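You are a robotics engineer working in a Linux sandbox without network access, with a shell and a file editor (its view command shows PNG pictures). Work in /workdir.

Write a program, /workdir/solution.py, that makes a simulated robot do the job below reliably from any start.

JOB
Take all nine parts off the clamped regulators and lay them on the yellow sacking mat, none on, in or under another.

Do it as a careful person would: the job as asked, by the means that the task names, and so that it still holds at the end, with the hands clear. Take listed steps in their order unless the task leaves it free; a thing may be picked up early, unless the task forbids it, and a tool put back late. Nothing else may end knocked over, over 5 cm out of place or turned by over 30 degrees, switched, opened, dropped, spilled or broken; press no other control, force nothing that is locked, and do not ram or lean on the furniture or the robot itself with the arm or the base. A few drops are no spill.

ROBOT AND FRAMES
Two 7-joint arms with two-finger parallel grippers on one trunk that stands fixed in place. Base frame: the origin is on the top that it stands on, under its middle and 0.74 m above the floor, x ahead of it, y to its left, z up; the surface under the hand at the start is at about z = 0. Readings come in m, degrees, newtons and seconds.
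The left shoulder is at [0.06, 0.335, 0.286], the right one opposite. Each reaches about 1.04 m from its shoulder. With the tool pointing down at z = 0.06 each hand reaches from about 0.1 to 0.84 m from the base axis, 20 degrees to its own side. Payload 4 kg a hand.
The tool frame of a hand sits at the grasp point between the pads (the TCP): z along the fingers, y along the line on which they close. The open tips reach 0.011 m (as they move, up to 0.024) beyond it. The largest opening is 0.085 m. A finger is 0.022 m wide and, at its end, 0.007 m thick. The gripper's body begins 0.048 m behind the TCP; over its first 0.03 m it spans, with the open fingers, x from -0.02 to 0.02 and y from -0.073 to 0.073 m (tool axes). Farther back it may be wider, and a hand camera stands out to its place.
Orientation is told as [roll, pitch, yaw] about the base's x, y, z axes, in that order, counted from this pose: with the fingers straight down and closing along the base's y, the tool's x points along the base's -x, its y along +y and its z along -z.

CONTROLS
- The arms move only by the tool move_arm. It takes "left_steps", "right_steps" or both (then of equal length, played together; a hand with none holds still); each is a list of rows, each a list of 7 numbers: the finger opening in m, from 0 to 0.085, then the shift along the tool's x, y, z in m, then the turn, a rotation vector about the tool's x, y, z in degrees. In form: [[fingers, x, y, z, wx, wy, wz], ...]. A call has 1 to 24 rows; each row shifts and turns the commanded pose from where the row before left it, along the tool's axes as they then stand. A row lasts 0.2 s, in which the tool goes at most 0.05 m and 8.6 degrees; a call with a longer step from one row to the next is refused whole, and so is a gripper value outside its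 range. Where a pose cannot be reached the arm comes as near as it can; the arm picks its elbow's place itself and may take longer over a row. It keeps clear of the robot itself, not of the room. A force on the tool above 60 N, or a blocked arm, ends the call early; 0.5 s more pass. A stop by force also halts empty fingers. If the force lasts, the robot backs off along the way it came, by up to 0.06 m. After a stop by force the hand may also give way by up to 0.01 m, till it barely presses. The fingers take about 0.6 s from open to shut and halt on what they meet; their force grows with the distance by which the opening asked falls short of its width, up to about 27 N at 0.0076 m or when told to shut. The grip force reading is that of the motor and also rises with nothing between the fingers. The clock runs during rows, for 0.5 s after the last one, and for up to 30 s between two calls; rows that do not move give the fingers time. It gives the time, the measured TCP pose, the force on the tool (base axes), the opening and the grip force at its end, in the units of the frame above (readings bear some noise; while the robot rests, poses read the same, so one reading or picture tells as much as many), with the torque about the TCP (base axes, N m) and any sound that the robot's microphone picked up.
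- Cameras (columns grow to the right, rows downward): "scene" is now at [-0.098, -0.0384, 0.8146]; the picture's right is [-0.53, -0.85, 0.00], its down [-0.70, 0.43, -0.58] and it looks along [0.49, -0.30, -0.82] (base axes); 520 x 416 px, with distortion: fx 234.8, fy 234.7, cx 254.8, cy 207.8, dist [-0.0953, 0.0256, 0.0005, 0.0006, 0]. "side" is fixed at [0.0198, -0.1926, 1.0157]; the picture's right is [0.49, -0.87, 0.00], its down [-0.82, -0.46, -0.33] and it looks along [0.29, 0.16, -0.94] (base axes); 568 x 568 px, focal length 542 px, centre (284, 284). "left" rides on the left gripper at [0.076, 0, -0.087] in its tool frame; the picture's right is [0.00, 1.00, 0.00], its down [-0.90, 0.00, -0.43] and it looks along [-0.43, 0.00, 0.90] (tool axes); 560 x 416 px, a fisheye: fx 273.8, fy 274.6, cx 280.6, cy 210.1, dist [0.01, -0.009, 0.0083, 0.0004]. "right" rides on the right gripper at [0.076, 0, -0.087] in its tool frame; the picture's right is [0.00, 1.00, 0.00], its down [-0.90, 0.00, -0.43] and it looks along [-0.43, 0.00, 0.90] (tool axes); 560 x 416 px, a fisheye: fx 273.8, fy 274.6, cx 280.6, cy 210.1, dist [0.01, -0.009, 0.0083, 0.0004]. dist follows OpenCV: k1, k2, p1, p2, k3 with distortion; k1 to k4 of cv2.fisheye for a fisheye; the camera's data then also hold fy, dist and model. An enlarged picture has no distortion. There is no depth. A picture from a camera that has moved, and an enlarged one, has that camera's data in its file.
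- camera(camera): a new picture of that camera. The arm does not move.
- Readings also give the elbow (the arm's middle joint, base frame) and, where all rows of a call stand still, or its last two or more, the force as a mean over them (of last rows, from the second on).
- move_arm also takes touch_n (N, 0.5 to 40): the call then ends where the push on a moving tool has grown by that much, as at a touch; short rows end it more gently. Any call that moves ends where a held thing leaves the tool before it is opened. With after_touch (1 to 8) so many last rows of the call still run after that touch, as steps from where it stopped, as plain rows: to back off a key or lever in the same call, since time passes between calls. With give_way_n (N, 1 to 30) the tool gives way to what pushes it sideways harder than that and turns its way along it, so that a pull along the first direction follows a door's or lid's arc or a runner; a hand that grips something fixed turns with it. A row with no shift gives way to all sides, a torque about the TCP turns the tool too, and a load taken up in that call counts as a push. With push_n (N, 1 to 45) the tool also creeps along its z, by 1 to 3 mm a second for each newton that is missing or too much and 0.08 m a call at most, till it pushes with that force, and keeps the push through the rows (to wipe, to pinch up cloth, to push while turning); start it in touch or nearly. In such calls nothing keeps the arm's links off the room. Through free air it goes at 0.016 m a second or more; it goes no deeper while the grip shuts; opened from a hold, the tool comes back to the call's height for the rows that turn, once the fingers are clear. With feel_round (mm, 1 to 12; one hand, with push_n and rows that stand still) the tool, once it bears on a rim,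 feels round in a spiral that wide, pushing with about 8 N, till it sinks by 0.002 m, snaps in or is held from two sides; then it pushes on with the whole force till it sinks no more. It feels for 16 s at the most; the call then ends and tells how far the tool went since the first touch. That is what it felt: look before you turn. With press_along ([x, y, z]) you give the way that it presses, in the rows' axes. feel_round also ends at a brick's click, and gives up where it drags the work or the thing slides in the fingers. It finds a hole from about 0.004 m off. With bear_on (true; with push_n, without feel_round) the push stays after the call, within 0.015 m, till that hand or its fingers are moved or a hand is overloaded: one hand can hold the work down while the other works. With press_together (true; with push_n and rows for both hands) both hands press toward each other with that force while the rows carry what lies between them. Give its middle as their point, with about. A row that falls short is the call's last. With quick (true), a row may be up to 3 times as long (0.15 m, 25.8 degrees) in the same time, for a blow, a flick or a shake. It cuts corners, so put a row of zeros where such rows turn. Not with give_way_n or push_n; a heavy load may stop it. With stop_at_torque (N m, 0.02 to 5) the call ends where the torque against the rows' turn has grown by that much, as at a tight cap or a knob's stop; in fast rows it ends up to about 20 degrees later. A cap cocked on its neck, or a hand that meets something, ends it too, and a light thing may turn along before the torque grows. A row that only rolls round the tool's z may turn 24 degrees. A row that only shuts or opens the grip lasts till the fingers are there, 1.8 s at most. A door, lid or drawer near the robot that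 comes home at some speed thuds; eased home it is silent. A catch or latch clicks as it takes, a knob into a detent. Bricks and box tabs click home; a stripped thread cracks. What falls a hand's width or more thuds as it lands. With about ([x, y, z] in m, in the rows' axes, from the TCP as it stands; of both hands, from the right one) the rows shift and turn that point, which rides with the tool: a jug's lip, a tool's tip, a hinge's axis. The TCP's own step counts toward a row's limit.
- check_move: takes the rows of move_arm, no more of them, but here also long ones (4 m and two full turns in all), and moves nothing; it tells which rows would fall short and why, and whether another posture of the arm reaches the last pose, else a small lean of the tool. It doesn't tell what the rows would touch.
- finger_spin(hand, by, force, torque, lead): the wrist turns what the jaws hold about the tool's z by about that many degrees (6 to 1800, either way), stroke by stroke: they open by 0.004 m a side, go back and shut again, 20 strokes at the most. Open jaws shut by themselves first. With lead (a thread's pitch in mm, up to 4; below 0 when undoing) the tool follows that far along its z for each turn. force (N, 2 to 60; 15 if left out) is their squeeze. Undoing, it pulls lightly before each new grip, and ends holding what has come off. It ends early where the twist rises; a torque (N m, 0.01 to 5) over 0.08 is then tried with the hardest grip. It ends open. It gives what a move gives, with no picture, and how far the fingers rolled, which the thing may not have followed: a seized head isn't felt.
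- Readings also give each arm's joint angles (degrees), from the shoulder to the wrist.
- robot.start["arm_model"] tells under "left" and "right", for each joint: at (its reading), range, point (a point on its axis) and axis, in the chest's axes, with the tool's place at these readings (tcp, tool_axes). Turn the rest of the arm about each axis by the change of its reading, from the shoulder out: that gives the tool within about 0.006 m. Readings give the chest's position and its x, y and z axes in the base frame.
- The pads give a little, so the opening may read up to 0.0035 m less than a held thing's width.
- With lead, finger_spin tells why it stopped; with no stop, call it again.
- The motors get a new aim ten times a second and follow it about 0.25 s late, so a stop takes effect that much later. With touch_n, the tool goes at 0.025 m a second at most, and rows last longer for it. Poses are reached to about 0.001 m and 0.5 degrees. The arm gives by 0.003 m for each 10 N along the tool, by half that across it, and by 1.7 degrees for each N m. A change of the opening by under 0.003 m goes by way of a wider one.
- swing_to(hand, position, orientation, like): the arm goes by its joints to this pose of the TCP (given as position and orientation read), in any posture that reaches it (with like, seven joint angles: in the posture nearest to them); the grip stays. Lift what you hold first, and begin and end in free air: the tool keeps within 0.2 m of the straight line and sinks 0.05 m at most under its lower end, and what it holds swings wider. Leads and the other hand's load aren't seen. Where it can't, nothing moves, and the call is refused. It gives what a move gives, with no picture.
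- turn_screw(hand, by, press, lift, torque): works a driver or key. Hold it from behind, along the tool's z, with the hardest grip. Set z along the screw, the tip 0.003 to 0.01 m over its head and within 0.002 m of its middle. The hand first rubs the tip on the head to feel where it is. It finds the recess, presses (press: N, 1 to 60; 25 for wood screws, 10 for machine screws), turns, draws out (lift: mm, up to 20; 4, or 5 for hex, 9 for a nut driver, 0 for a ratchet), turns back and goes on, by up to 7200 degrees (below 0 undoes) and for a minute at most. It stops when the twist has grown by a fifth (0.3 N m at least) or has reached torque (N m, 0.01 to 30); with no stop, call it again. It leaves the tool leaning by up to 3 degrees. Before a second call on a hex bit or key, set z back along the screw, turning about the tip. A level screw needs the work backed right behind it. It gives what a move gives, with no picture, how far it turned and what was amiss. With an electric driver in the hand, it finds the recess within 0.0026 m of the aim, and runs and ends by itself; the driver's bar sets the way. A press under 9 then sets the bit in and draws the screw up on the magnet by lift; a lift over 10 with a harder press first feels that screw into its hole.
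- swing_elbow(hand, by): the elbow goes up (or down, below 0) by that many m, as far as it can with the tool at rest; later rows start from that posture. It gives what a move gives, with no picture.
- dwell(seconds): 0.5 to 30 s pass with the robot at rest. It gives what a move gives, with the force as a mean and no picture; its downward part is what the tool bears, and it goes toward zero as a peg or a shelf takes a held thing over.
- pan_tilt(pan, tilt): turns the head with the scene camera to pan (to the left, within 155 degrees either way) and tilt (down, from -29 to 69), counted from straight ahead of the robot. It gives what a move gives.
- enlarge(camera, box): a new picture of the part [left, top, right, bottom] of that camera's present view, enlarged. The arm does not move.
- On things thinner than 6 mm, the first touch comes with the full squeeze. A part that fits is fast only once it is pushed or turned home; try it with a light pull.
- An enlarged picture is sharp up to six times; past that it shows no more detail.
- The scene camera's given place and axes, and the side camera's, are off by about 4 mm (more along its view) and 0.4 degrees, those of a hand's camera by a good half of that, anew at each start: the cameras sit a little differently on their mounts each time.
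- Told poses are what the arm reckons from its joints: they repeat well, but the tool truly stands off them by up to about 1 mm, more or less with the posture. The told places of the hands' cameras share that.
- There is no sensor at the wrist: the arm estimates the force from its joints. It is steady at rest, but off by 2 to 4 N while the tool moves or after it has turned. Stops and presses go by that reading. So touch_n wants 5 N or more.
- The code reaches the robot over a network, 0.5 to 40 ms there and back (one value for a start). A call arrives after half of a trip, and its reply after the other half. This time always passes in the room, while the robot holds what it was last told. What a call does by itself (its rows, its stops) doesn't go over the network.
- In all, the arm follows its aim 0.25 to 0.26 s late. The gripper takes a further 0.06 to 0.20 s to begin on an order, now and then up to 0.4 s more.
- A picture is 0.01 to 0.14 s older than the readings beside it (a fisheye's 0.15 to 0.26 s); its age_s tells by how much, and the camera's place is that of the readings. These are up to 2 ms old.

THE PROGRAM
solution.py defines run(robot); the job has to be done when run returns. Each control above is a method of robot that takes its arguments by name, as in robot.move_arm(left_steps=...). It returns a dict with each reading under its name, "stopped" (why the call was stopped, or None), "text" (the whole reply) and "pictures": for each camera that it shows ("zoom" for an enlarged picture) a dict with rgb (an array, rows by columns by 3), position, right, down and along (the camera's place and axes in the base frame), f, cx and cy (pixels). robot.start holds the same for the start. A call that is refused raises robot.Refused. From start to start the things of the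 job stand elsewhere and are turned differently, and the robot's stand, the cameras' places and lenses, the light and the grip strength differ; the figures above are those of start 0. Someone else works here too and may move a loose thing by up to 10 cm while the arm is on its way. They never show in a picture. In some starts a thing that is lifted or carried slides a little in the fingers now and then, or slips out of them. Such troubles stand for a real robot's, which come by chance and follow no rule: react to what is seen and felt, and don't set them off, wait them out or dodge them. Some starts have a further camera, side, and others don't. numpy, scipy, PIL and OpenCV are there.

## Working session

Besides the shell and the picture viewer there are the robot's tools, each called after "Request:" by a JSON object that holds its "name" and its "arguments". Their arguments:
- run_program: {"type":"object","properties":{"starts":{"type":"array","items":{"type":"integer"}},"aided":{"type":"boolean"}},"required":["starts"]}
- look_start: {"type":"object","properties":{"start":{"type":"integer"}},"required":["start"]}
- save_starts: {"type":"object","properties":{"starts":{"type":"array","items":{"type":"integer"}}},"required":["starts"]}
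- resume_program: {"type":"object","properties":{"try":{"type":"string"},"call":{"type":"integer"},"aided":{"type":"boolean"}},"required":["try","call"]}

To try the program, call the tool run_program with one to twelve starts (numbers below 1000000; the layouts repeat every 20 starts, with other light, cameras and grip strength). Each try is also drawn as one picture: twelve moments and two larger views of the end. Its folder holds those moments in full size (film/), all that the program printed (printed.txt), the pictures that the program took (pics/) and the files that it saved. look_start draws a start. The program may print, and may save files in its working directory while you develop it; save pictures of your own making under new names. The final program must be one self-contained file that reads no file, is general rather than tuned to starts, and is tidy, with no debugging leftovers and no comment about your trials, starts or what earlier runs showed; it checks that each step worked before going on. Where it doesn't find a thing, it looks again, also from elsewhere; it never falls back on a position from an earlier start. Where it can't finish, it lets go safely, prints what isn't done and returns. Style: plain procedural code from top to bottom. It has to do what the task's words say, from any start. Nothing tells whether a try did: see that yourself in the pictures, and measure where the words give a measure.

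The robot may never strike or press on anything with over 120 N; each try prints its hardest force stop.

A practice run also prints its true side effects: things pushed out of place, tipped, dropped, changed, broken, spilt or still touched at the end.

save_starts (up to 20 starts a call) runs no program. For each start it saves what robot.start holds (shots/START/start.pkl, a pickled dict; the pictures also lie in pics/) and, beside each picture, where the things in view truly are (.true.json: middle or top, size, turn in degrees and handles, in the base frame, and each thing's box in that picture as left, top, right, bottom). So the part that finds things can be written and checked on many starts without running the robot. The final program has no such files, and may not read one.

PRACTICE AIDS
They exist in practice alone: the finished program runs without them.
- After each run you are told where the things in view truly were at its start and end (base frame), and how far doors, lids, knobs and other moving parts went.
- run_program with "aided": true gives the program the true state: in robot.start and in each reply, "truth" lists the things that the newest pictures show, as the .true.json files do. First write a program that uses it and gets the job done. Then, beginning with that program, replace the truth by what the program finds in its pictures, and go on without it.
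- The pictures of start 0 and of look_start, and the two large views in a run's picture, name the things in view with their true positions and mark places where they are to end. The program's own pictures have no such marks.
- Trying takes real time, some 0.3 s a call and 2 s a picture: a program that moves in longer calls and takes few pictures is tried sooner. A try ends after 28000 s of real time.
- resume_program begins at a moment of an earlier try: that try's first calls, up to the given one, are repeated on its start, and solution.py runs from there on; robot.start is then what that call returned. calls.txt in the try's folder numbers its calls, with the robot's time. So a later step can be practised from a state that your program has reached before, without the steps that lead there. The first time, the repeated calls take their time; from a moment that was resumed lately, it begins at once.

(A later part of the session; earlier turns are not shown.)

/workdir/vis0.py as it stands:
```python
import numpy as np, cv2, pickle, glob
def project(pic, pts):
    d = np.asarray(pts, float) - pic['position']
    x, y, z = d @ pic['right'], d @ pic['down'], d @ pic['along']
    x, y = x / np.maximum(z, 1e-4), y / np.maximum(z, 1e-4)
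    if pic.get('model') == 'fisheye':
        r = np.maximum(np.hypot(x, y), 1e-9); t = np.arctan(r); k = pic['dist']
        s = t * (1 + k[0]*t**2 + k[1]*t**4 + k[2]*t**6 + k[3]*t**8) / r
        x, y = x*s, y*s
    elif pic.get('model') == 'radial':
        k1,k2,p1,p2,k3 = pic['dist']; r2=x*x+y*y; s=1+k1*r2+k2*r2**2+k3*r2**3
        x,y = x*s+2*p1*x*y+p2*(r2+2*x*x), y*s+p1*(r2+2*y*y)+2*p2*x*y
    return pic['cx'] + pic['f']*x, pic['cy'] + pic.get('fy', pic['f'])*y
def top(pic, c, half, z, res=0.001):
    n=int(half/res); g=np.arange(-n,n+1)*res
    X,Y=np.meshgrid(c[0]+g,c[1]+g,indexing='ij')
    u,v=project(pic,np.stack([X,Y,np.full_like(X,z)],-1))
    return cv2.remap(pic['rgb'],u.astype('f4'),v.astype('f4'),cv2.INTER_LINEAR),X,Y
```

```bash
cd /workdir && wc -l main.py && cat main.py
```

```text
777 main.py
"""Strip the three clamped regulators and lay their nine plastic parts apart on the yellow mat.

The right arm does the work and its hand camera does the looking. Each picture is redrawn as a
map of the table, seen from straight above. Lengths are in metres, angles in degrees.
"""
import cv2
import numpy as np
from scipy.spatial.transform import Rotation

# The parts of a regulator in the order in which they come off: the width where they are gripped,
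# their outer radius, and the heights of their bottom, their top and the gripping fingertips.
PARTS = [
    {"name": "dust plug", "width": 0.022, "radius": 0.016, "bottom": 0.068, "top": 0.097,
     "tips": 0.085, "threaded": False},
    {"name": "lock ring", "width": 0.041, "radius": 0.0205, "bottom": 0.061, "top": 0.077,
     "tips": 0.063, "threaded": True},
    {"name": "neck collar", "width": 0.048, "radius": 0.024, "bottom": 0.046, "top": 0.060,
     "tips": 0.0475, "threaded": False},
]
REGULATORS = 3

DOWN = np.diag([-1.0, 1.0, -1.0])            # tool axes with the fingers straight down
SHOULDER = np.array([0.06, -0.335, 0.286])
WRIST = 0.31                                 # from the wrist joint to the TCP
CAMERA_ARM = 0.076                           # from the tool's axis to its camera
WIDE = 0.085                                 # the largest opening
WORK_YAW = -30                               # keeps the last joint off its stop over the mat
HIGH = 0.30                                  # a TCP height that clears all on the table
LOOKOUTS = [(0.26, -0.07), (0.26, 0.2), (0.26, -0.3), (0.15, 0.1), (0.15, -0.15),
            (0.36, -0.3), (0.36, 0.0), (0.36, 0.25)]

CELL = 0.001
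GRID = np.stack(np.meshgrid(np.arange(-0.05, 0.75, CELL), np.arange(-0.68, 0.52, CELL),
                            indexing="ij"), -1)
LYING = 0.015                                # the height at which loose parts are mapped


# ---------------------------------------------------------------- moving

def tool_axes(yaw, lean=0):
    """The axes of a downward tool that leans about the line on which its fingers close."""
    return Rotation.from_euler("yz", [lean, yaw], degrees=True).as_matrix() @ DOWN


def pose(job, hand="right"):
    turn = Rotation.from_euler("xyz", job["now"][hand + "_orientation"], degrees=True)
    return np.array(job["now"][hand + "_position"]), turn.as_matrix() @ DOWN


def tip_reach(opening):
    """How far the fingertips, which swing on an arc, stand beyond the TCP."""
    return np.sqrt(0.0575 ** 2 - (opening / 2 - 0.0057) ** 2) - 0.033


def bearing(place):
    return np.degrees(np.arctan2(place[1] - SHOULDER[1], place[0] - SHOULDER[0]))


def outer_limit(job):
    """The least y for the wrist: room for the arm is only certain as far out as the mat."""
    return SHOULDER[1] if job["mat"] is None else job["mat"][:, 1].min() - 0.03


def reachable(job, tips, axes):
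    """Whether the arm can bring its fingertips to these points, and a hand's width above."""
    wrist = tips - (WRIST + 0.022) * axes[:, 2]
    return ((np.linalg.norm(wrist - SHOULDER, axis=-1) > 0.255)
            & (np.linalg.norm(wrist + [0, 0, 0.11] - SHOULDER, axis=-1) < 0.715)
            & (wrist[..., 1] > outer_limit(job)))


def wrist_bearing(job):
    here, facing = pose(job)
    return bearing(here - WRIST * facing[:, 2])


def raise_elbow(job):
    """Bring an elbow that has swung outward, toward the wall, back over the arm."""
    angle = np.radians(wrist_bearing(job))
    outward = np.array([np.sin(angle), -np.cos(angle), 0])
    if (job["now"]["right_elbow"] - SHOULDER) @ outward > 0.052:
        job["now"] = job["robot"].swing_elbow(hand="right", by=0.1)


def unwind_shoulder(job):
    """In free air, turn the first joint back to where the arm points if it has wound away."""
    angle, now = wrist_bearing(job), job["now"]
    if abs(now["right_joint angles"][0] - angle) > 45:
        last = min(180 - angle + now["right_orientation"][2], 170)
        job["now"] = job["robot"].swing_to(
            hand="right", position=now["right_position"], orientation=now["right_orientation"],
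            like=[float(joint) for joint in (angle, 10, 0, 95, 0, 75, last)])


def move(job, position, axes, opening, step=0.04, hand="right", **options):
    """Go straight to a pose. True if the hand got there."""
    here, facing = pose(job, hand)
    shift = np.asarray(position) - here
    length = np.linalg.norm(shift)
    turn = Rotation.from_matrix(facing.T @ axes).as_rotvec()
    count = 1 + int(max(length / step, np.degrees(np.linalg.norm(turn)) / 8))
    rows = []
    for _ in range(count):
        row = [opening, *(facing.T @ shift / count), *np.degrees(turn / count)]
        rows.append([float(value) for value in row])
        facing = facing @ Rotation.from_rotvec(turn / count).as_matrix()
    for stage in np.array_split(rows, 1 + int(max(length / 0.25, (count - 1) / 24))):
        if hand == "right" and length > 0.05 and not options:
            raise_elbow(job)
        job["now"] = job["robot"].move_arm(**{hand + "_steps": stage.tolist()}, **options)
        if job["now"]["stopped"]:
            return False
    return np.linalg.norm(pose(job, hand)[0] - position) < 0.006


def set_fingers(job, opening):
    job["now"] = job["robot"].move_arm(right_steps=[[float(opening), 0, 0, 0, 0, 0, 0]])


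def feel_down(job, position, axes, opening):
    """Lower the empty hand gently to a pose. False if it stays just above something it met.

    The force reading wanders, so only a second stop at the same height counts as a touch.
    """
    met = np.inf
    for _ in range(4):
        if move(job, position, axes, opening, step=0.005, touch_n=7):
            return True
        here, _ = pose(job)
        move(job, here + [0, 0, 0.003], axes, opening)
        if abs(here[2] - met) < 0.003:
            break
        met = here[2]
    return False


def overhead(job, place, axes):
    """The TCP position high above a place, or as near to it as the arm stands with ease."""
    behind = WRIST * axes[:2, 2]
    aside = max(place[1] - behind[1], outer_limit(job)) - SHOULDER[1]
    ahead = max(place[0] - behind[0] - SHOULDER[0], np.sqrt(max(0.31 ** 2 - aside ** 2, 0)))
    out = np.array([ahead, aside]) * min(1, 0.6 / np.hypot(ahead, aside))
    return np.append(SHOULDER[:2] + out + behind, HIGH)


def travel(job, position, axes, opening=WIDE):
    """Take the empty hand up, over everything on the table, and down to a pose."""
    here, facing = pose(job)
    as_it_is = min(job["now"]["right_opening"], WIDE)
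    legs = [([*here[:2], max(here[2], 0.14)], facing, as_it_is),
            (overhead(job, here, facing), facing, opening),
            (overhead(job, position, axes), axes, opening),
            (position, axes, opening)]
    for goal, goal_axes, fingers in legs:
        for attempt in range(3):
            here, facing = pose(job)
            if np.linalg.norm(here - goal) < 0.005 and np.abs(facing - goal_axes).max() < 0.04:
                break
            if attempt == 2:
                raise RuntimeError(f"the hand did not get to {np.round(goal, 3)}")
            move(job, goal, goal_axes, fingers)
            if job["now"]["stopped"] and "left the tool" not in job["now"]["stopped"]:
                raise RuntimeError(f"the arm met something on its way to {np.round(goal, 3)}")
            if pose(job)[0][2] > HIGH - 0.01:
                unwind_shoulder(job)


def park_left_arm(job):
    """Lift the left hand and turn the whole arm outward about its shoulder."""
    here, facing = pose(job, "left")
    out = here[:2] - SHOULDER[:2] * [1, -1]
    turn = Rotation.from_euler("z", np.radians(40) - np.arctan2(out[1], out[0])).as_matrix()
    height = max(here[2], HIGH + 0.03)
    parked = np.array([*(here[:2] - out), height]) + turn @ np.append(out, 0)
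    if not (move(job, [*here[:2], height], facing, WIDE, hand="left")
            and move(job, parked, turn @ facing, WIDE, hand="left")):
        print("The left arm did not get all the way to its resting place.")


# ---------------------------------------------------------------- maps

def cells(points):
    """The rows and columns of the map at these points."""
    index = np.round((np.asarray(points)[..., :2] - GRID[0, 0]) / CELL).astype(int)
    index = np.clip(index, 0, np.array(GRID.shape[:2]) - 1)
    return index[..., 0], index[..., 1]


def hull_mask(points):
    rows, columns = cells(points)
    hull = cv2.convexHull(np.column_stack([columns, rows]).astype(np.int32))
    return cv2.fillConvexPoly(np.zeros(GRID.shape[:2], np.uint8), hull, 1) > 0


def outline(mask):
    return cv2.convexHull(GRID[mask].astype(np.float32))[:, 0].astype(float)


def circle(centre, radius):
    angles = np.linspace(0, 2 * np.pi, 24, endpoint=False)
    return centre + radius * np.column_stack([np.cos(angles), np.sin(angles)])


def distance(mask):
    """How far each cell is from the mask."""
    return np.minimum(cv2.distanceTransform((~mask).astype(np.uint8), cv2.DIST_L2, 5) * CELL, 1)


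def cores(mask, radius):
    """The mask without all that is thinner than a disc of this radius."""
    return distance(distance(~mask) > radius) <= radius


def blobs(mask, least_area):
    count, labels, stats, _ = cv2.connectedComponentsWithStats(mask.astype(np.uint8))
    return [labels == k for k in range(1, count)
            if stats[k, cv2.CC_STAT_AREA] * CELL ** 2 >= least_area]


def band_mean(image, inner, outer):
    """The mean of the image between two radii about each cell."""
    span = np.arange(-int(outer / CELL), int(outer / CELL) + 1) * CELL
    radius = np.hypot(*np.meshgrid(span, span))
    band = ((radius >= inner) & (radius <= outer)).astype(np.float32)
    return cv2.filter2D(image.astype(np.float32), -1, band / band.sum())


def peak(score):
    """The place and the value of the highest score."""
    best = np.unravel_index(np.argmax(score), score.shape)
    top = (score > score[best] - 0.03) & (np.abs(GRID - GRID[best]).max(-1) < 0.005)
    return GRID[top].mean(0), score[best]


# ---------------------------------------------------------------- seeing

def take_picture(job, place, yaw=None, height=HIGH):
    """A picture from above a place, with the colours relative to the green table."""
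    axes = tool_axes(min(0, bearing(overhead(job, place, DOWN)) - 20) if yaw is None else yaw)
    travel(job, [*overhead(job, place - CAMERA_ARM * axes[:2, 0], axes)[:2], height], axes)
    job["now"] = job["robot"].dwell(seconds=0.5)
    picture = dict(job["robot"].camera(camera="right")["pictures"]["right"])
    picture["position"] = picture["position"] - np.append(job["camera_error"], 0)
    rgb = cv2.GaussianBlur(picture["rgb"].astype(np.float32), (0, 0), 0.6) + 2
    clear = rgb[:int(picture["cy"]) + 30]
    red, green, blue = np.moveaxis(clear, -1, 0)
    table = (green > 1.08 * red) & (green > 0.95 * blue) & (blue > 0.6 * green) & (green > 30)
    picture["rgb"] = rgb / np.median(clear[table if table.mean() > 0.05 else green > 0], 0)
    return picture


def colour_map(picture, height):
    """Masks of the colours that the fisheye picture shows in the level plane at this height."""
    rays = np.dstack([GRID, np.full(GRID.shape[:2], height)]) - picture["position"]
    right, down, along = (rays @ picture[axis] for axis in ("right", "down", "along"))
    aside = np.hypot(right, down) + 1e-9
    angle = np.arctan2(aside, along)
    scale = angle * np.polyval([*picture["dist"][::-1], 1], angle ** 2) / aside
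    column = (picture["cx"] + picture["f"] * scale * right).astype(np.float32)
    row = (picture["cy"] + picture["fy"] * scale * down).astype(np.float32)
    seen = (row > 0) & (down < 0.12 * along) & (angle < np.radians(55))  # the fingers hide the rest
    seen[[0, -1]] = seen[:, [0, -1]] = False
    rgb = cv2.remap(picture["rgb"], column, row, cv2.INTER_LINEAR, borderMode=cv2.BORDER_REPLICATE)
    redness = np.log(rgb[..., 0] / rgb[..., 1])
    blueness = np.log(rgb[..., 2] / rgb[..., 1])
    light = np.log(rgb.mean(-1))
    muted = (redness < 0.5) & (blueness > -0.13) & (blueness < 0.3)
    greyness = redness + blueness
    grey = muted & ((greyness > 0.14) | (light > 0.75))
    masks = {
        "seen": seen,
        "table": muted & ~grey,
        "yellow": (np.abs(redness - 0.35) < 0.2) & (blueness <= -0.13),
        "red": (redness > 0.5) & (blueness > -0.35),
        "metal": ((redness > 0.55) & (blueness <= -0.35)) | (blueness > 0.3),
        "white": grey & (light > 0.35),
        "shaded white": grey & (light > 0.15),
        "plain grey": muted & (greyness > 0.19),
    }
    masks = {name: mask & seen for name, mask in masks.items()}
    return dict(masks, greyness=greyness, pale=np.log(rgb.min(-1)))


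def find_mat(picture):
    """The outline of the mat, or None."""
    patches = blobs(cores(colour_map(picture, 0)["yellow"], 0.003), 0.02)
    return outline(max(patches, key=np.sum)) if patches else None


def find_stacks(picture):
    """The rough places of white things that stand on a painted metal body."""
    colours = colour_map(picture, 0.065)
    by_metal = distance(cores(colours["metal"], 0.0015)) < 0.008
    places = []
    for white in (colours["white"], colours["shaded white"]):
        for blob in blobs(cores(white, 0.0015), 0.0004):
            centre, radius = cv2.minEnclosingCircle(outline(blob).astype(np.float32))
            if 0.018 < radius < 0.045 and (blob & by_metal).any():
                places.append(np.array(centre))
    return places


def centre_stack(picture, guess):
    """The axis of the regulator near a guess, from its plug within the white ring, or None."""
    pale = colour_map(picture, 0.08)["pale"]
    contrast = band_mean(pale, 0.0163, 0.02) - band_mean(pale, 0.011, 0.0157)
    place, score = peak(np.where(hull_mask(circle(guess, 0.025)), contrast, -1))
    return place if score > 0.3 else None


def survey(job):
    """Find the mat and the regulators, and how far off its given place the camera sits."""
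    places = []
    for lookout in LOOKOUTS:
        picture = take_picture(job, lookout)
        if job["mat"] is None:
            job["mat"] = find_mat(picture)
        for guess in find_stacks(picture):
            if all(np.linalg.norm(guess - place) > 0.05 for place in places):
                place = centre_stack(take_picture(job, guess), guess)
                if place is not None:
                    places.append(place)
        if job["mat"] is not None and len(places) >= REGULATORS:
            break
    else:
        raise RuntimeError("the mat or a regulator was not found")

    # In the mean of two close views from opposite yaws, the error of the camera's mount cancels.
    middle = min(places, key=lambda place: np.linalg.norm(place - np.mean(places, 0)))
    seen = [centre_stack(take_picture(job, middle, yaw, 0.16), middle) for yaw in (0, -175)]
    if seen[0] is not None and seen[1] is not None:
        job["camera_error"] = middle - np.mean(seen, 0)
< truncated lines 335-425 >
...> 0.5, 0.0003):
            part = loose_part(outline(distance(blob) <= CELL), 0.032)
            if part["radius"] < 0.035 and stands_out(colours, blob):
                parts.append(part)

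    for part in parts:
        bulky &= ~hull_mask(circle(part["centre"], part["radius"] + 0.004))
    return {"parts": parts, "bulky": bulky}


def look(job, place):
    return read_table(job, take_picture(job, place))


def look_at_mat(job):
    """What lies on and about the mat, whose outline is taken anew in case it has been moved."""
    picture = take_picture(job, (job["mat"].min(0) + job["mat"].max(0)) / 2 + [-0.045, 0.03])
    mat = find_mat(picture)
    if mat is None:
        raise RuntimeError("the mat is no longer to be seen")
    job["mat"] = mat
    return read_table(job, picture)


# ---------------------------------------------------------------- finding room

def height_map(job, bulky, parts, free_to=np.inf):
    """How high things stand. Far beyond the mat there may be a wall, unless it is free to a y."""
    beyond = GRID[..., 1] < min(outer_limit(job) - 0.13, free_to)
    heights = np.where(bulky | beyond, HIGH, 0).astype(np.float32)
    for shape, _, top, _ in fixture(job):
        heights = np.maximum(heights, np.float32(top) * hull_mask(shape))
    ground = heights.copy()
    for part in parts:
        top = min(ground[cells(part["centre"])], 0.03) + part["height"]
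        heights = np.maximum(heights, np.float32(top) * hull_mask(part["outline"]))
    return heights


def widened(heights, margin):
    size = 2 * int(round(margin / CELL)) + 1
    return cv2.dilate(heights, cv2.getStructuringElement(cv2.MORPH_ELLIPSE, (size, size)))


def hand_points(width, opening):
    """Points on the hand, in tool axes from the fingertips, as it shuts from an opening."""
    gap, half = width / 2, opening / 2
    layers = [(0.0, -0.011, 0.011, gap, half + 0.008),      # distance back, x span, y span
              (0.02, -0.011, 0.011, gap, half + 0.013),
              (0.035, -0.015, 0.015, gap, half + 0.028),
              (0.055, -0.02, 0.02, 0, half + 0.035),
              (0.09, -0.04, 0.1, 0, 0.025)]
    points = [(x, y, -back) for back in (0.1, 0.15, 0.2, 0.25, 0.3) for x, y in circle(0, 0.048)]
    for back, x0, x1, y0, y1 in layers:
        spacing = 0.004 if back < 0.03 else 0.008
        for x in np.linspace(x0, x1, 2 + int((x1 - x0) / spacing)):
            for y in np.linspace(y0, y1, 2 + int((y1 - y0) / spacing)):
                points += [(x, y, -back), (x, -y, -back)]
    return np.array(points)


def lowest(heights, places, points):
    """How low the fingertips can go at these places before one of the points meets something."""
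    under = heights[cells(np.asarray(places)[..., None, :] + points[:, :2])]
    return (under - points[:, 2]).max(-1)


def free_slots(job, view, radius, width, level_axes):
    """Up to three free places on the mat with the tool's axes there, the farthest first.

    Where room is short, the hand tilts a little, which lets it come nearer to the shoulder.
    """
    spots = GRID[::4, ::4][distance(~hull_mask(job["mat"]))[::4, ::4] > radius + 0.022]
    spots = spots[spots[:, 1] > SHOULDER[1] - 0.07]
    _, along, outward = row_frame(job)
    spots = spots[np.argsort(-spots @ (along + 0.3 * outward))]
    heights = height_map(job, view["bulky"], view["parts"])
    room = distance(heights > 0)[cells(spots)] - radius
    slots = []
    for gap, tilt in ((0.015, 0), (0.015, 10), (0.008, 10)):
        axes = Rotation.from_euler("y", tilt, degrees=True).as_matrix() @ level_axes
        hand = hand_points(width, width + 0.012) @ axes.T
        clear = lowest(widened(heights, gap / 3), spots, hand) < 0.001 - hand[:, 2].min()
        near = reachable(job, np.column_stack([spots, np.zeros(len(spots))]), axes)
        for spot in spots[clear & near & (room > gap)]:
            if all(np.linalg.norm(spot - slot) > 0.05 for slot, _ in slots):
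                slots.append((spot, axes))
            if len(slots) == 3:
                return slots
    return slots


def plan_grasp(job, heights, part):
    """The yaw, lean, width, opening and fingertip position that reach lowest round a part."""
    tight, roomy = widened(heights, 0.002), widened(heights, 0.006)
    best, least = None, np.inf
    for yaw in range(-165, min(16, int(bearing(part["centre"])) - 9), 15):
        closing = tool_axes(yaw)[:2, 1]
        across = (part["outline"] - part["centre"]) @ closing
        width = np.ptp(across)
        centre = part["centre"] + closing * (across.max() + across.min()) / 2
        for spare in (0.022, 0.01):
            opening = min(width + spare, WIDE)
            points = hand_points(width, opening)
            for lean in (0, -10, 10, -20, 20, -30, 30):
                axes = tool_axes(yaw, lean)
                hand = points @ axes.T
                tips = np.append(centre, lowest(tight, centre, hand) + 0.002)
                cost = (tips[2] + 0.2 * min(lowest(roomy, centre, hand), 0.05) + 0.2 * width
                        - 0.15 * spare + 0.0001 * abs(lean) + 0.00001 * abs(yaw - WORK_YAW))
                if cost < least and tips[2] < 0.07 and reachable(job, tips, axes):
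                    best, least = (yaw, lean, width, opening, tips), cost
    return best


def plan_route(job, heights, start, slot, load):
    """The lower of two ways to a slot, straight or by the lane beside the regulators.

    Returns the end of each leg with the height of the fingertips along it.
    """
    middle, along, outward = row_frame(job)
    lane = middle + 0.09 * outward
    entry = min((start - middle) @ along, 0.17)
    heights = widened(heights, 0.003)
    best, least = None, np.inf
    away = start + (slot - start) * 0.09 / max(np.linalg.norm(slot - start), 0.09)
    for way in ([start, away, slot], [start, lane + entry * along, lane + 0.17 * along, slot]):
        legs, cost = [], 0
        for begin, end in zip(way, way[1:]):
            tips = min(lowest(heights, np.linspace(begin, end, 60), load).max() + 0.016, 0.135)
            legs.append(np.append(end, tips))
            cost += np.linalg.norm(end - begin) * tips ** 2
        if cost < least:
            best, least = legs, cost
    return best


# ---------------------------------------------------------------- handling

def holding(job):
    return job["now"]["right_opening"] > 0.004 and job["now"]["right_grasp_force"] > 5


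def touch_down(job, axes):
    """Lower the hand until it, or what it holds, meets something."""
    here, _ = pose(job)
    floor = tip_reach(job["now"]["right_opening"]) * -axes[2, 2] - 0.004
    move(job, [*here[:2], floor], axes, 0, step=0.003, touch_n=6)


def release(job):
    set_fingers(job, min(job["now"]["right_opening"] + 0.012, WIDE))


def lay_on_mat(job, slots, heights, radius, drop):
    """Carry the held part low to a slot and set it down. False if it was lost on the way.

    The part has this radius and reaches this far below the fingertips.
    """
    width = job["now"]["right_opening"]
    body = np.vstack([circle(0, radius), circle(0, radius / 2)])
    for slot, axes in slots:
        back = -tip_reach(width) * axes[:, 2]
        load = np.vstack([hand_points(width, width) @ axes.T,
                          np.column_stack([body, np.full(len(body), -drop)])])
        for end in plan_route(job, heights, (pose(job)[0] - back)[:2], slot, load):
            here, facing = pose(job)
            goal = end + back
            for position, turned, step in (([*here[:2], goal[2]], facing, 0.012),
                                           (goal, axes, 0.025)):
                if np.linalg.norm(pose(job)[0] - position) < 0.004:
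                    continue
                arrived = move(job, position, turned, 0, step)
                if not holding(job):
                    return False
                if not arrived:
                    raise RuntimeError("the way to the mat was blocked")
        touch_down(job, axes)
        if not holding(job):
            return False
        if pose(job)[0][2] - back[2] < drop + 0.011:    # any higher, it rests on another part
            break
    release(job)
    return True


def grip_on_regulator(job, place, part):
    """Shut the fingers at the level of a part. True if it is there."""
    position = np.append(place, part["tips"] + tip_reach(part["width"]))
    opening = part["width"] + 0.024
    for yaw in (WORK_YAW, WORK_YAW - 90):
        axes = tool_axes(yaw)
        travel(job, position + [0, 0, 0.045], axes, opening)
        if feel_down(job, position, axes, opening):
            set_fingers(job, 0)
            if job["now"]["right_opening"] > part["width"] - 0.006:
                return True
            set_fingers(job, opening)
            return False
    raise RuntimeError(f"something is in the way of a {part['name']}")


def loosen(job, part):
    """Unscrew or pull off the gripped part. True if it came free and is still held."""
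    if part["threaded"]:
        for _ in range(5):
            job["now"] = job["robot"].finger_spin(hand="right", by=-1200, force=20, lead=-2)
            if holding(job):
                break
        else:
            return False
    here, facing = pose(job)
    free = move(job, here + [0, 0, 0.008], facing, 0, step=0.002) and holding(job)
    if free and part["threaded"]:
        free = move(job, here + [0, 0, 0.014], tool_axes(WORK_YAW), 0) and holding(job)
    return free


def take_off(job, regulator, part, view):
    """Take a part off its regulator and lay it on the mat; again, if it falls back on."""
    slots = free_slots(job, view, part["radius"], part["width"], tool_axes(WORK_YAW))
    if not slots:
        raise RuntimeError("there is no room on the mat")
    for _ in range(4):
        if not grip_on_regulator(job, regulator["place"], part):
            break
        if not loosen(job, part):
            set_fingers(job, part["width"] + 0.024)
            continue
        regulator["parts"] = PARTS[PARTS.index(part) + 1:]
        heights = height_map(job, view["bulky"], view["parts"])
        if lay_on_mat(job, slots, heights, part["radius"], part["tips"] - part["bottom"]):
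            break
        print(f"A {part['name']} slipped from the fingers.")
    else:
        return
    regulator["parts"] = PARTS[PARTS.index(part) + 1:]


def fetch(job, stray, mat_view):
    """Pick up a loose part, after a look from straight above, and lay it in a free slot."""
    view = look(job, stray["centre"])
    part = nearest(view["parts"], stray["centre"])
    if part is None or np.linalg.norm(part["centre"] - stray["centre"]) > 0.04:
        return
    others = [other for other in view["parts"] if other is not part]
    free_to = part["centre"][1] - 0.018
    grasp = plan_grasp(job, height_map(job, view["bulky"], others, free_to), part)
    if grasp is None:
        return
    yaw, lean, width, opening, tips = grasp
    slots = free_slots(job, mat_view, part["radius"], width, tool_axes(min(yaw, WORK_YAW), lean))
    if not slots:
        return
    axes = tool_axes(yaw, lean)
    position = tips - tip_reach(width) * axes[:, 2]
    travel(job, [*position[:2], 0.135], axes, opening)
    feel_down(job, position, axes, opening)
    set_fingers(job, 0)
    if not holding(job):
        set_fingers(job, opening)
        return
    bulky = view["bulky"] | mat_view["bulky"]
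    heights = height_map(job, bulky, others + mat_view["parts"], free_to)
    lay_on_mat(job, slots, heights, part["radius"], tips[2])


# ---------------------------------------------------------------- checking

def inset(job, part):
    """How far the whole part lies inside the edge of the mat."""
    edge = job["mat"].astype(np.float32)
    return cv2.pointPolygonTest(edge, tuple(part["centre"].tolist()), True) - part["radius"]


def crowded(part, parts):
    return any(np.linalg.norm(part["centre"] - other["centre"])
               < part["radius"] + other["radius"] + 0.001 for other in parts if other is not part)


def tries(part, tried):
    return sum(np.linalg.norm(part["centre"] - place) < 0.015 for place in tried)


def search(job, tried):
    """A loose part that lies off the mat, or None."""
    for lookout in [row_frame(job)[0], *LOOKOUTS]:
        strays = [part for part in look(job, lookout)["parts"]
                  if inset(job, part) < -part["radius"] and tries(part, tried) < 3]
        if strays:
            return nearest(strays, lookout)
    return None


def put_in_order(job):
    """Fetch parts until all that are off lie apart on the mat. Returns the last view of it."""
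    expected = sum(len(PARTS) - len(regulator["parts"]) for regulator in job["regulators"])
    tried = []
    while True:
        view = look_at_mat(job)
        near = [part for part in view["parts"] if inset(job, part) > -2 * part["radius"]]
        amiss = [part for part in near if inset(job, part) < 0.009 or crowded(part, near)]
        job["laid"] = len(near) - len(amiss)
        stray = min((part for part in amiss if tries(part, tried) < 3),
                    key=lambda part: tries(part, tried), default=None)
        if stray is None and job["laid"] < expected:
            stray = search(job, tried)
        if stray is None or len(tried) == 10:
            return view
        tried.append(stray["centre"])
        fetch(job, stray, view)


def let_go(job):
    """Set down whatever is held and raise the hand."""
    try:
        if holding(job):
            touch_down(job, pose(job)[1])
            release(job)
        travel(job, overhead(job, *pose(job)), pose(job)[1])
    except (RuntimeError, job["robot"].Refused) as error:
        print(f"The hand could not be raised: {error}.")


def strip_regulators(job):
    """Take off whatever is still on, kind by kind, and check the mat after each part."""
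    if not job["regulators"]:
        survey(job)
    view = put_in_order(job)
    for part in PARTS:
        for regulator in job["regulators"]:
            if regulator["parts"][:1] == [part]:
                take_off(job, regulator, part, view)
                view = put_in_order(job)


def run(robot):
    job = {"robot": robot, "now": robot.start, "camera_error": np.zeros(2), "mat": None,
           "regulators": [], "laid": 0}
    wanted = REGULATORS * len(PARTS)
    park_left_arm(job)
    for _ in range(3):
        try:
            strip_regulators(job)
        except (RuntimeError, robot.Refused) as error:
            print(f"Interrupted: {error}.")
            let_go(job)
            continue
        if job["laid"] >= wanted and not any(regulator["parts"] for regulator in job["regulators"]):
            print(f"Done: all {wanted} parts lie apart on the mat.")
            return
    for number, regulator in enumerate(job["regulators"], 1):
        for part in regulator["parts"]:
            print(f"Not done: the {part['name']} is still on regulator {number}.")
    print(f"Not done: {job['laid']} of {wanted} parts were last seen lying apart on the mat.")
```

```bash
cd /workdir && cat t8.py && cat harness.py && cat drops.py && cat show.py && ls
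```

```text
# detections against truth in all stored pictures: t8.py module pattern...
import sys,glob,pickle,importlib,numpy as np
from multiprocessing import Pool
sys.path.insert(0,'tmp'); from off import prep
import cv2; cv2.setNumThreads(1)
M=importlib.import_module(sys.argv[1])
def one(d):
    P=pickle.load(open(d+'/pics.pkl','rb')); out=[]; n=0; seen=set()
    for e in P:
        if not e[4] or not e[4][0] or not e[2]: continue
        T=[t for t in e[2] if any(w in t['name'] for w in('plug','ring','collar')) and t['centre'][2]<0.04]
        key=(tuple(np.round(e[3],2)),tuple(sorted(tuple(np.round(t['centre'],2)) for t in T)))
        if key in seen: continue
        seen.add(key)
        pic=prep(e[1]); pic['position']=e[3]; job={'regulators':e[4][0],'mat':e[4][1]}
        v=M.read_table(job,pic); sn=M.colour_map(pic,0.015)['seen']; hid=M.covered(pic,M.fixture(job))
        eye=e[3][:2]
        for t in T:
            c=np.array(t['centre'][:2])
            if np.linalg.norm(c-eye)>0.24 or not sn[M.cells(M.circle(c,0.03))].all(): continue
            n+=1
            if not any(np.linalg.norm(p['centre']-c)<0.014 for p in v['parts']): out.append(f"{d[5:]} {e[0]} MISS {t['name']} {t['centre']} tilt {t['tilt']} hidden {hid[M.cells(M.circle(c,0.012))].mean():.1f} off {np.linalg.norm(c-eye):.2f}")
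        used=set()
        for p in v['parts']:
            k=min(range(len(T)),key=lambda k:np.linalg.norm(p['centre']-T[k]['centre'][:2]),default=None)
            bad=k is None or np.linalg.norm(p['centre']-T[k]['centre'][:2])>0.03 or k in used; used.add(k)
            if bad: out.append(f"{d[5:]} {e[0]} FALSE {p['centre'].round(3)} r {p['radius']:.3f} h {p['height']} off {np.linalg.norm(p['centre']-eye):.2f}")
    return n,out
if __name__=='__main__':
    R=Pool(2).map(one,sorted(sum([glob.glob('runs/'+a) for a in sys.argv[2:]],[])))
    L=sum([r[1] for r in R],[]); print('parts',sum(r[0] for r in R),'miss',sum('MISS' in l for l in L),'false',sum('FALSE' in l for l in L)); print('\n'.join(L[:45]))


# ================= development harness (not part of the final program) =================
import pickle, sys, traceback
LOG = open('log.txt', 'w'); PICS = []; STAT = dict(elbow=0.0, calls=0, force=0.0)
def log(*a): print(*a, file=LOG, flush=True)
def brief(r):
    extra = [l for l in r['text'].split('\n') if not l.startswith(('time','left','right_','right joints','chest','head','stopped'))]
    return f"t{r['time']} p{r['right_position']} o{r['right_orientation']} F{r['right_wrist_force']} w{r['right_opening']} g{r['right_grasp_force']} E{r['right_elbow'][1]} J{[round(j) for j in r['right_joint angles']]} {(r['stopped'] or '')[:120]} {extra or ''}"
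class Spy:
    def __init__(s, robot): s.r = robot; s.start = robot.start; s.Refused = robot.Refused; s.last = robot.start; s.truth = None
    def __getattr__(s, name):
        def call(**kw):
            r = getattr(s.r, name)(**kw); STAT['calls'] += 1
            if 'leant' in r['text'] or 'out of reach' in r['text']: STAT['warn'] = STAT.get('warn', 0) + 1
            if name.startswith('swing'): STAT[name] = STAT.get(name, 0) + 1
            if 'right_position' in r:
                s.last = r; STAT['elbow'] = min(STAT['elbow'], r['right_elbow'][1])
                STAT['force'] = max(STAT['force'], float(np.linalg.norm(r['right_wrist_force'])))
                log('   ', STAT['calls'], name, {k: (len(v) if k.endswith('steps') else v) for k, v in kw.items() if k not in ('like','position','orientation','hand')}, brief(r))
            elif r.get('pictures'):
                s.truth = r.get('truth')
                if s.truth: log('   truth', [(t['name'].split()[0] + ' ' + t['name'].split()[-1], t['centre'], t.get('tilt')) for t in s.truth if 'centre' in t and any(w in t['name'] for w in ('plug', 'ring', 'collar')) and (t['centre'][2] < 0.045 or abs(t['centre'][2] - {'plug': 0.083, 'ring': 0.069, 'collar': 0.053}[t['name'].split()[-1]]) > 0.0025)])
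                PICS.append([STAT['calls'], list(r['pictures'].values())[0], r.get('truth'), None, None])
            return r
        return call
def short(v):
    if isinstance(v, np.ndarray): return np.round(v, 4).tolist() if v.size <= 3 else '[..]'
        if 'robot' in v: return 'job'
        return {k: short(x) for k, x in v.items() if k in ('name', 'place', 'centre', 'radius', 'plug', 'height') or (k == 'parts' and 'bulky' in v)}
    if isinstance(v, (list, tuple)): return [short(x) for x in v]
    if isinstance(v, (float, np.floating)): return round(float(v), 4)
    return v
def trace(name):
    f = globals()[name]
    def g(*a, **k):
        if name in ('take_off', 'fetch', 'search', 'put_in_order'): log('>>', name, short(a[1:3]) if name == 'take_off' else short(a[1:2]))
        out = f(*a, **k)
        if name == 'take_picture':
            PICS[-1][3] = out['position']; PICS[-1][4] = [dict(place=g['place'], parts=list(g['parts'])) for g in a[0]['regulators']], a[0]['mat']
        elif name == 'survey': log('<< survey', short([g['place'] for g in a[0]['regulators']]), 'err', short(a[0]['camera_error']), short(a[0]['mat'].min(0)), short(a[0]['mat'].max(0)))
        elif name == 'put_in_order': log('<<', name, a[0]['laid'])
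        elif name == 'read_table': log('<<', name, [(short(p['centre']), round(p['radius'], 3), 'P' if p['height'] == 0.032 else 'H' if p['height'] < 0.02 else 'odd') for p in out['parts']])
        else: log('<<', name, short(out))
        if name == 'fetch': STAT['fetch'] = STAT.get('fetch', 0) + 1
        if name == 'search': STAT['search'] = STAT.get('search', 0) + 1
        return out
    globals()[name] = g
for _n in ('take_picture', 'centre_stack', 'survey', 'read_table', 'free_slots', 'plan_grasp', 'plan_route', 'lay_on_mat', 'grip_on_regulator', 'loosen', 'take_off', 'fetch', 'search', 'put_in_order'): trace(_n)
_run = run
def run(robot):
    spy = Spy(robot)
    try: _run(spy)
    finally:
        pickle.dump(PICS, open('pics.pkl', 'wb')); print(STAT, 'time', spy.last['time'])

# ================= practice only: drop or mislay parts to exercise the recovery =================
DROP = dict(leg=None, rng=None, p=0.45, mislay=0.15, n=0)
_move, _lay, _fetch_ = move, lay_on_mat, fetch
def fetch(job, *a, **k):
    DROP['in_fetch'] = True
    try: return _fetch_(job, *a, **k)
    finally: DROP['in_fetch'] = False
def lay_on_mat(job, slots, *a, **k):
    if DROP['rng'] is None: DROP['rng'] = np.random.default_rng(int(job['robot'].start['pictures']['right']['rgb'].sum()))
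    rng = DROP['rng']; DROP['leg'] = None; u = rng.random()
    if not DROP.get('in_fetch'):
        if u < DROP['p']: DROP['leg'] = int(rng.choice([0, 0, 0, 0, 1, 2])); DROP['f'] = rng.random() ** 1.5
        elif u < DROP['p'] + DROP['mislay']:
            heights = a[0]
            for _ in range(50):
                an = rng.random() * 2 * np.pi; s = slots[0][0] + rng.uniform(0.04, 0.1) * np.array([np.cos(an), np.sin(an)])
                if s[1] > SHOULDER[1] - 0.13 and lowest(widened(np.where(heights > 0.06, heights, 0), 0.01), s, hand_points(0.048, 0.06) @ slots[0][1].T) < 0.001 and reachable(job, np.append(s, 0), slots[0][1]):
                    slots = [(s, slots[0][1])]; log('!! mislay', s.round(3)); DROP['n'] += 1; break
    try: return _lay(job, slots, *a, **k)
    finally: DROP['leg'] = None
def move(job, position, axes, opening, step=0.04, hand='right', **options):
    here, facing = pose(job)
    if DROP['leg'] is not None and not options and np.linalg.norm((np.asarray(position) - here)[:2]) > 0.02:
        if DROP['leg'] == 0:
            DROP['leg'] = None; DROP['n'] += 1; STAT['drops'] = DROP['n']
            part = here + (position - here) * DROP['f']
            width = job['now']['right_opening']; d = (position - here) / np.linalg.norm(position - here)
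            n = 1 + int(np.linalg.norm(part - here) / step); rest = min(max(np.linalg.norm(position - part), 0.003), 0.075)
            rows = [[0.0, *(facing.T @ (part - here) / n).tolist(), 0, 0, 0]] * n + [[width + 0.008, *(facing.T @ d * rest / 3).tolist(), 0, 0, 0]] * 3
            log('!! drop at', part.round(3), 'width', width)
            job['now'] = job['robot'].move_arm(right_steps=rows)
            set_fingers(job, 0)
            return False
        DROP['leg'] -= 1
    return _move(job, position, axes, opening, step, hand, **options)
# show.py run call... : ortho + labels of the pictures taken at these calls ("-1" = last)
from off import *
d=sys.argv[1]; P=pickle.load(open(f'runs/{d}/pics.pkl','rb')); ims=[]
box=None
args=sys.argv[2:]
if args and args[0].startswith('@'): box=[float(v) for v in args[0][1:].split(',')]; args=args[1:]
for c in args:
    c=int(c); e=P[c] if c<0 else min(P,key=lambda e:abs(e[0]-c))
    pic=prep(e[1]); pic['position']=e[3]; job={'regulators':e[4][0],'mat':e[4][1]}
    view=M.read_table(job,pic)
    print(e[0],[(p['centre'].round(3).tolist(),round(p['radius'],3),(p['height']==0.032),p['height']) for p in view['parts']])
    a,b=draw(ortho(pic),view),draw(labels(pic),view)
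    if box:
        r,cc=M.cells(np.array(box[:2])); h=int(box[2]*1000); sl=np.s_[max(r-h,0):r+h,max(cc-h,0):cc+h]
        ims.append(cv2.resize(np.vstack([a[sl],b[sl]]),(400,800),interpolation=cv2.INTER_CUBIC))
    else: ims.append(np.hstack([a[130:630,150:1000],b[130:630,150:1000]]))
cv2.imwrite('tmp/a.png',np.hstack(ims) if box else np.vstack(ims))
col.py
drops.py
ev.py
exp1.py
exp2.py
exp3.py
exp4.py
exp5.py
fk.py
harness.py
lay.py
lg.py
lib.py
lib2.py
lint.py
main.py
mont.py
off.py
only_search.py
pics
pl.sh
runs
shots
show.py
shw.py
solution.py
start0
t1.py
t2.py
t3.py
t4.py
t5.py
t6.py
t7.py
t8.py
tmp
view1.py
vis0.py
```

```bash
cd /workdir && sed -n 330,432p main.py; cat off.py
```

```text
    seen = [centre_stack(take_picture(job, middle, yaw, 0.16), middle) for yaw in (0, -175)]
    if seen[0] is not None and seen[1] is not None:
        job["camera_error"] = middle - np.mean(seen, 0)
    places = [place - job["camera_error"] for place in places]
    places.sort(key=lambda place: np.linalg.norm(place - job["mat"].mean(0)))
    job["regulators"] = [{"place": place, "parts": list(PARTS)} for place in places]


def row_frame(job):
    """The middle of the row of regulators, the way along it to the mat, and the way outward."""
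    first, last = job["regulators"][0]["place"], job["regulators"][-1]["place"]
    along = (first - last) / np.linalg.norm(first - last)
    return (first + last) / 2, along, np.array([along[1], -along[0]]) * np.sign(along[1])


def fixture(job):
    """The plate, the bodies and the parts still on them, as prisms: outline, bottom, top, kind."""
    middle, along, outward = row_frame(job)
    corners = np.array([[1, 1], [1, -1], [-1, -1], [-1, 1]])
    frame = np.array([along, outward])
    prisms = [(middle + corners * [0.151, 0.046] @ frame, 0, 0.011, "metal"),
              (middle + corners * [0.146, 0.008] @ frame, 0, 0.026, "metal")]
    for regulator in job["regulators"]:
        place = regulator["place"]
        prisms += [(circle(place, 0.033), 0, 0.021, "metal"),
                   (place + (corners * [0.006, 0.023] + [0, 0.023]) @ frame, 0, 0.035, "metal"),
                   (circle(place, 0.023), 0, 0.046, "metal"),
                   (circle(place, 0.013), 0, 0.08, "metal")]
        prisms += [(circle(place, part["radius"]), part["bottom"], part["top"], "plastic")
                   for part in regulator["parts"]]
    return prisms


def covered(picture, prisms):
    """The cells of the map of loose parts that these prisms take up in the picture."""
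    eye = picture["position"]
    mask = np.zeros(GRID.shape[:2], bool)
    for shape, bottom, top, _ in prisms:
        mask |= hull_mask(np.vstack([eye[:2] + (shape - eye[:2]) * (eye[2] - LYING) / (eye[2] - z)
                                     for z in (bottom, top)]))
    return distance(mask) < 0.004


def loose_part(shape, height):
    centre, radius = cv2.minEnclosingCircle(shape.astype(np.float32))
    return {"outline": shape, "centre": np.array(centre), "radius": radius, "height": height}


def nearest(parts, place):
    return min(parts, key=lambda part: np.linalg.norm(part["centre"] - place), default=None)


def stands_out(colours, blob):
    """Whether the hue changes sharply round a blob, as at a thing and not at a stain or a sheen."""
    away = distance(blob)
    rim = (away > 0.002) & (away < 0.005)
    step = np.median(colours["greyness"][blob]) - np.median(colours["greyness"][rim])
    return colours["seen"][rim].all() and step > 0.12


def read_table(job, picture):
    """The loose parts in a picture, and a mask of the bulky things, such as the chart."""
    colours = colour_map(picture, LYING)
    prisms = fixture(job)
    on_fixture = covered(picture, prisms)
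    mounted = covered(picture, [prism for prism in prisms if prism[3] == "plastic"])
    other = ~colours["table"] & ~colours["yellow"] & ~on_fixture
    large = cores(distance(distance(other) > 0.003) > 0.003, 0.03)
    bulky = cores(other & colours["seen"], 0.002) & (distance(large) < 0.02)

    # Rings and collars that lie flat show as white bands round a hole.
    white = colours["white"] & ~mounted
    score = (band_mean(white, 0.015, 0.0195) - band_mean(white, 0, 0.011)
             - 0.5 * band_mean(white, 0.027, 0.031))
    score[large] = 0
    wide = band_mean(white, 0.0215, 0.0235)
    parts, taken = [], np.zeros_like(white)
    while score.max() > 0.6:
        centre, _ = peak(score)
        radius = PARTS[2 if wide[cells(centre)] > 0.65 else 1]["radius"]
        parts.append(loose_part(circle(centre, radius), 0.017))
        taken |= hull_mask(circle(centre, radius + 0.005))
        score[taken] = 0

    # What white is left belongs to ones that are tilted, on edge or partly covered.
    for blob in blobs(cores(white & ~taken, 0.002), 0.0004):
        part = loose_part(outline(blob), 0.045)
        if 0.016 < part["radius"] < 0.035 and not (blob & large).any():
            parts.append(part)
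            taken |= distance(hull_mask(part["outline"])) < 0.005

    # Plugs are red or black; a black one may glint, so any grey counts.
    for mask in (colours["red"] & ~mounted, colours["plain grey"] & ~on_fixture & ~taken):
        for blob in blobs(band_mean(mask & ~large, 0, 0.005) > 0.5, 0.0003):
            part = loose_part(outline(distance(blob) <= CELL), 0.032)
            if part["radius"] < 0.035 and stands_out(colours, blob):
                parts.append(part)

    for part in parts:
        bulky &= ~hull_mask(circle(part["centre"], part["radius"] + 0.004))
    return {"parts": parts, "bulky": bulky}


# offline helpers
import pickle, numpy as np, cv2, importlib, sys, time
import main as M
def prep(pic, err=(0,0)):
    picture=dict(pic)
    rgb = cv2.GaussianBlur(picture["rgb"].astype(np.float32), (0, 0), 0.6) + 2
    clear = rgb[:int(picture["cy"]) + 30]
    red, green, blue = np.moveaxis(clear, -1, 0)
    table = (green > 1.08 * red) & (green > 0.95 * blue) & (blue > 0.6 * green) & (green > 30)
    picture["rgb"] = (rgb / np.median(clear[table if table.mean() > 0.05 else green > 0], 0))
    picture['raw']=pic['rgb']
    return picture
from vis0 import project
def ortho(pic,z=0.015):
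    u,v=project(pic,np.dstack([M.GRID,np.full(M.GRID.shape[:2],z)]))
    return cv2.remap(pic['raw'],u.astype('f4'),v.astype('f4'),cv2.INTER_LINEAR)[...,::-1].copy()
def labels(pic,z=0.015):
    c=M.colour_map(pic,z); im=np.zeros(M.GRID.shape[:2]+(3,),np.uint8)
    im[c['seen']]=(255,0,255)
    for k,col in dict(table=(60,110,60),yellow=(0,200,220),metal=(255,80,0),red=(0,0,255),black=(30,30,30),white=(255,255,255)).items(): im[c[k]]=col
    return im
def draw(im,view):
    cs,_=cv2.findContours(view['bulky'].astype('u1'),cv2.RETR_LIST,cv2.CHAIN_APPROX_NONE); cv2.drawContours(im,cs,-1,(255,255,0),1)
    for p in view['parts']:
        r,c=M.cells(p['outline']); cv2.polylines(im,[np.c_[c,r].astype('i4')],True,(0,255,0) if (p['height']==0.032) else ((255,0,0) if p['height']<0.02 else (0,0,255)),1)
    return im
```

```bash
cd /workdir && ls runs | tail -30; python show.py 014_start104 @0.421,-0.105,0.08 56; cp tmp/a.png tmp/b1.png; python show.py 018_start145 @0.507,-0.147,0.08 169; cp tmp/a.png tmp/b2.png; python show.py 018_start151 @0.547,-0.182,0.08 84; cp tmp/a.png tmp/b3.png;  python show.py 018_start152 @0.42,-0.19,0.13 72; cp tmp/a.png tmp/b4.png; python show.py 018_start153 @0.471,0.28,0.08 98; cp tmp/a.png tmp/b5.png; python -c "
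import cv2,numpy as np
cv2.imwrite('tmp/a.png',np.hstack([cv2.resize(cv2.imread(f'tmp/b{i}.png'),(320,640)) for i in range(1,6)]))"
```

```text
012_start1
012_start12
012_start16
012_start3
012_start4
012_start8
013_start1
013_start12
013_start16
013_start3
013_start4
013_start8
014_start100
014_start104
014_start106
014_start111
014_start113
014_start114
014_start115
014_start118
018_start100
018_start120
018_start132
018_start136
018_start140
018_start144
018_start145
018_start151
018_start152
018_start153
56 [([0.421, -0.105], 0.021, True, 0.032)]
169 [([0.546, -0.328], 0.018, True, 0.032), ([0.507, -0.147], 0.024, True, 0.032)]
84 [([0.548, -0.524], 0.018, True, 0.032), ([0.547, -0.182], 0.02, True, 0.032)]
72 [([0.419, -0.113], 0.022, True, 0.032), ([0.429, -0.272], 0.016, True, 0.032)]
98 [([0.418, -0.272], 0.025, True, 0.032), ([0.48, 0.274], 0.019, True, 0.032), ([0.337, -0.151], 0.017, True, 0.032), ([0.471, 0.28], 0.014, True, 0.032)]Traceback (most recent call last):
  File "/workdir/show.py", line 12, in <module>
    a,b=draw(ortho(pic),view),draw(labels(pic),view)
                                   ~~~~~~^^^^^
  File "/workdir/off.py", line 20, in labels
    for k,col in dict(table=(60,110,60),yellow=(0,200,220),metal=(255,80,0),red=(0,0,255),black=(30,30,30),white=(255,255,255)).items(): im[c[k]]=col
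                                                                                                                                            ~^^^
KeyError: 'black'
Traceback (most recent call last):
  File "/workdir/show.py", line 12, in <module>
    a,b=draw(ortho(pic),view),draw(labels(pic),view)
                                   ~~~~~~^^^^^
  File "/workdir/off.py", line 20, in labels
    for k,col in dict(table=(60,110,60),yellow=(0,200,220),metal=(255,80,0),red=(0,0,255),black=(30,30,30),white=(255,255,255)).items(): im[c[k]]=col
                                                                                                                                            ~^^^
KeyError: 'black'
Traceback (most recent call last):
  File "/workdir/show.py", line 12, in <module>
    a,b=draw(ortho(pic),view),draw(labels(pic),view)
                                   ~~~~~~^^^^^
  File "/workdir/off.py", line 20, in labels
    for k,col in dict(table=(60,110,60),yellow=(0,200,220),metal=(255,80,0),red=(0,0,255),black=(30,30,30),white=(255,255,255)).items(): im[c[k]]=col
                                                                                                                                            ~^^^
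KeyError: 'black'
Traceback (most recent call last):
  File "/workdir/show.py", line 12, in <module>
    a,b=draw(ortho(pic),view),draw(labels(pic),view)
                                   ~~~~~~^^^^^
  File "/workdir/off.py", line 20, in labels
    for k,col in dict(table=(60,110,60),yellow=(0,200,220),metal=(255,80,0),red=(0,0,255),black=(30,30,30),white=(255,255,255)).items(): im[c[k]]=col
                                                                                                                                            ~^^^
KeyError: 'black'
Traceback (most recent call last):
  File "/workdir/show.py", line 12, in <module>
    a,b=draw(ortho(pic),view),draw(labels(pic),view)
                                   ~~~~~~^^^^^
  File "/workdir/off.py", line 20, in labels
    for k,col in dict(table=(60,110,60),yellow=(0,200,220),metal=(255,80,0),red=(0,0,255),black=(30,30,30),white=(255,255,255)).items(): im[c[k]]=col
                                                                                                                                            ~^^^
KeyError: 'black'
```

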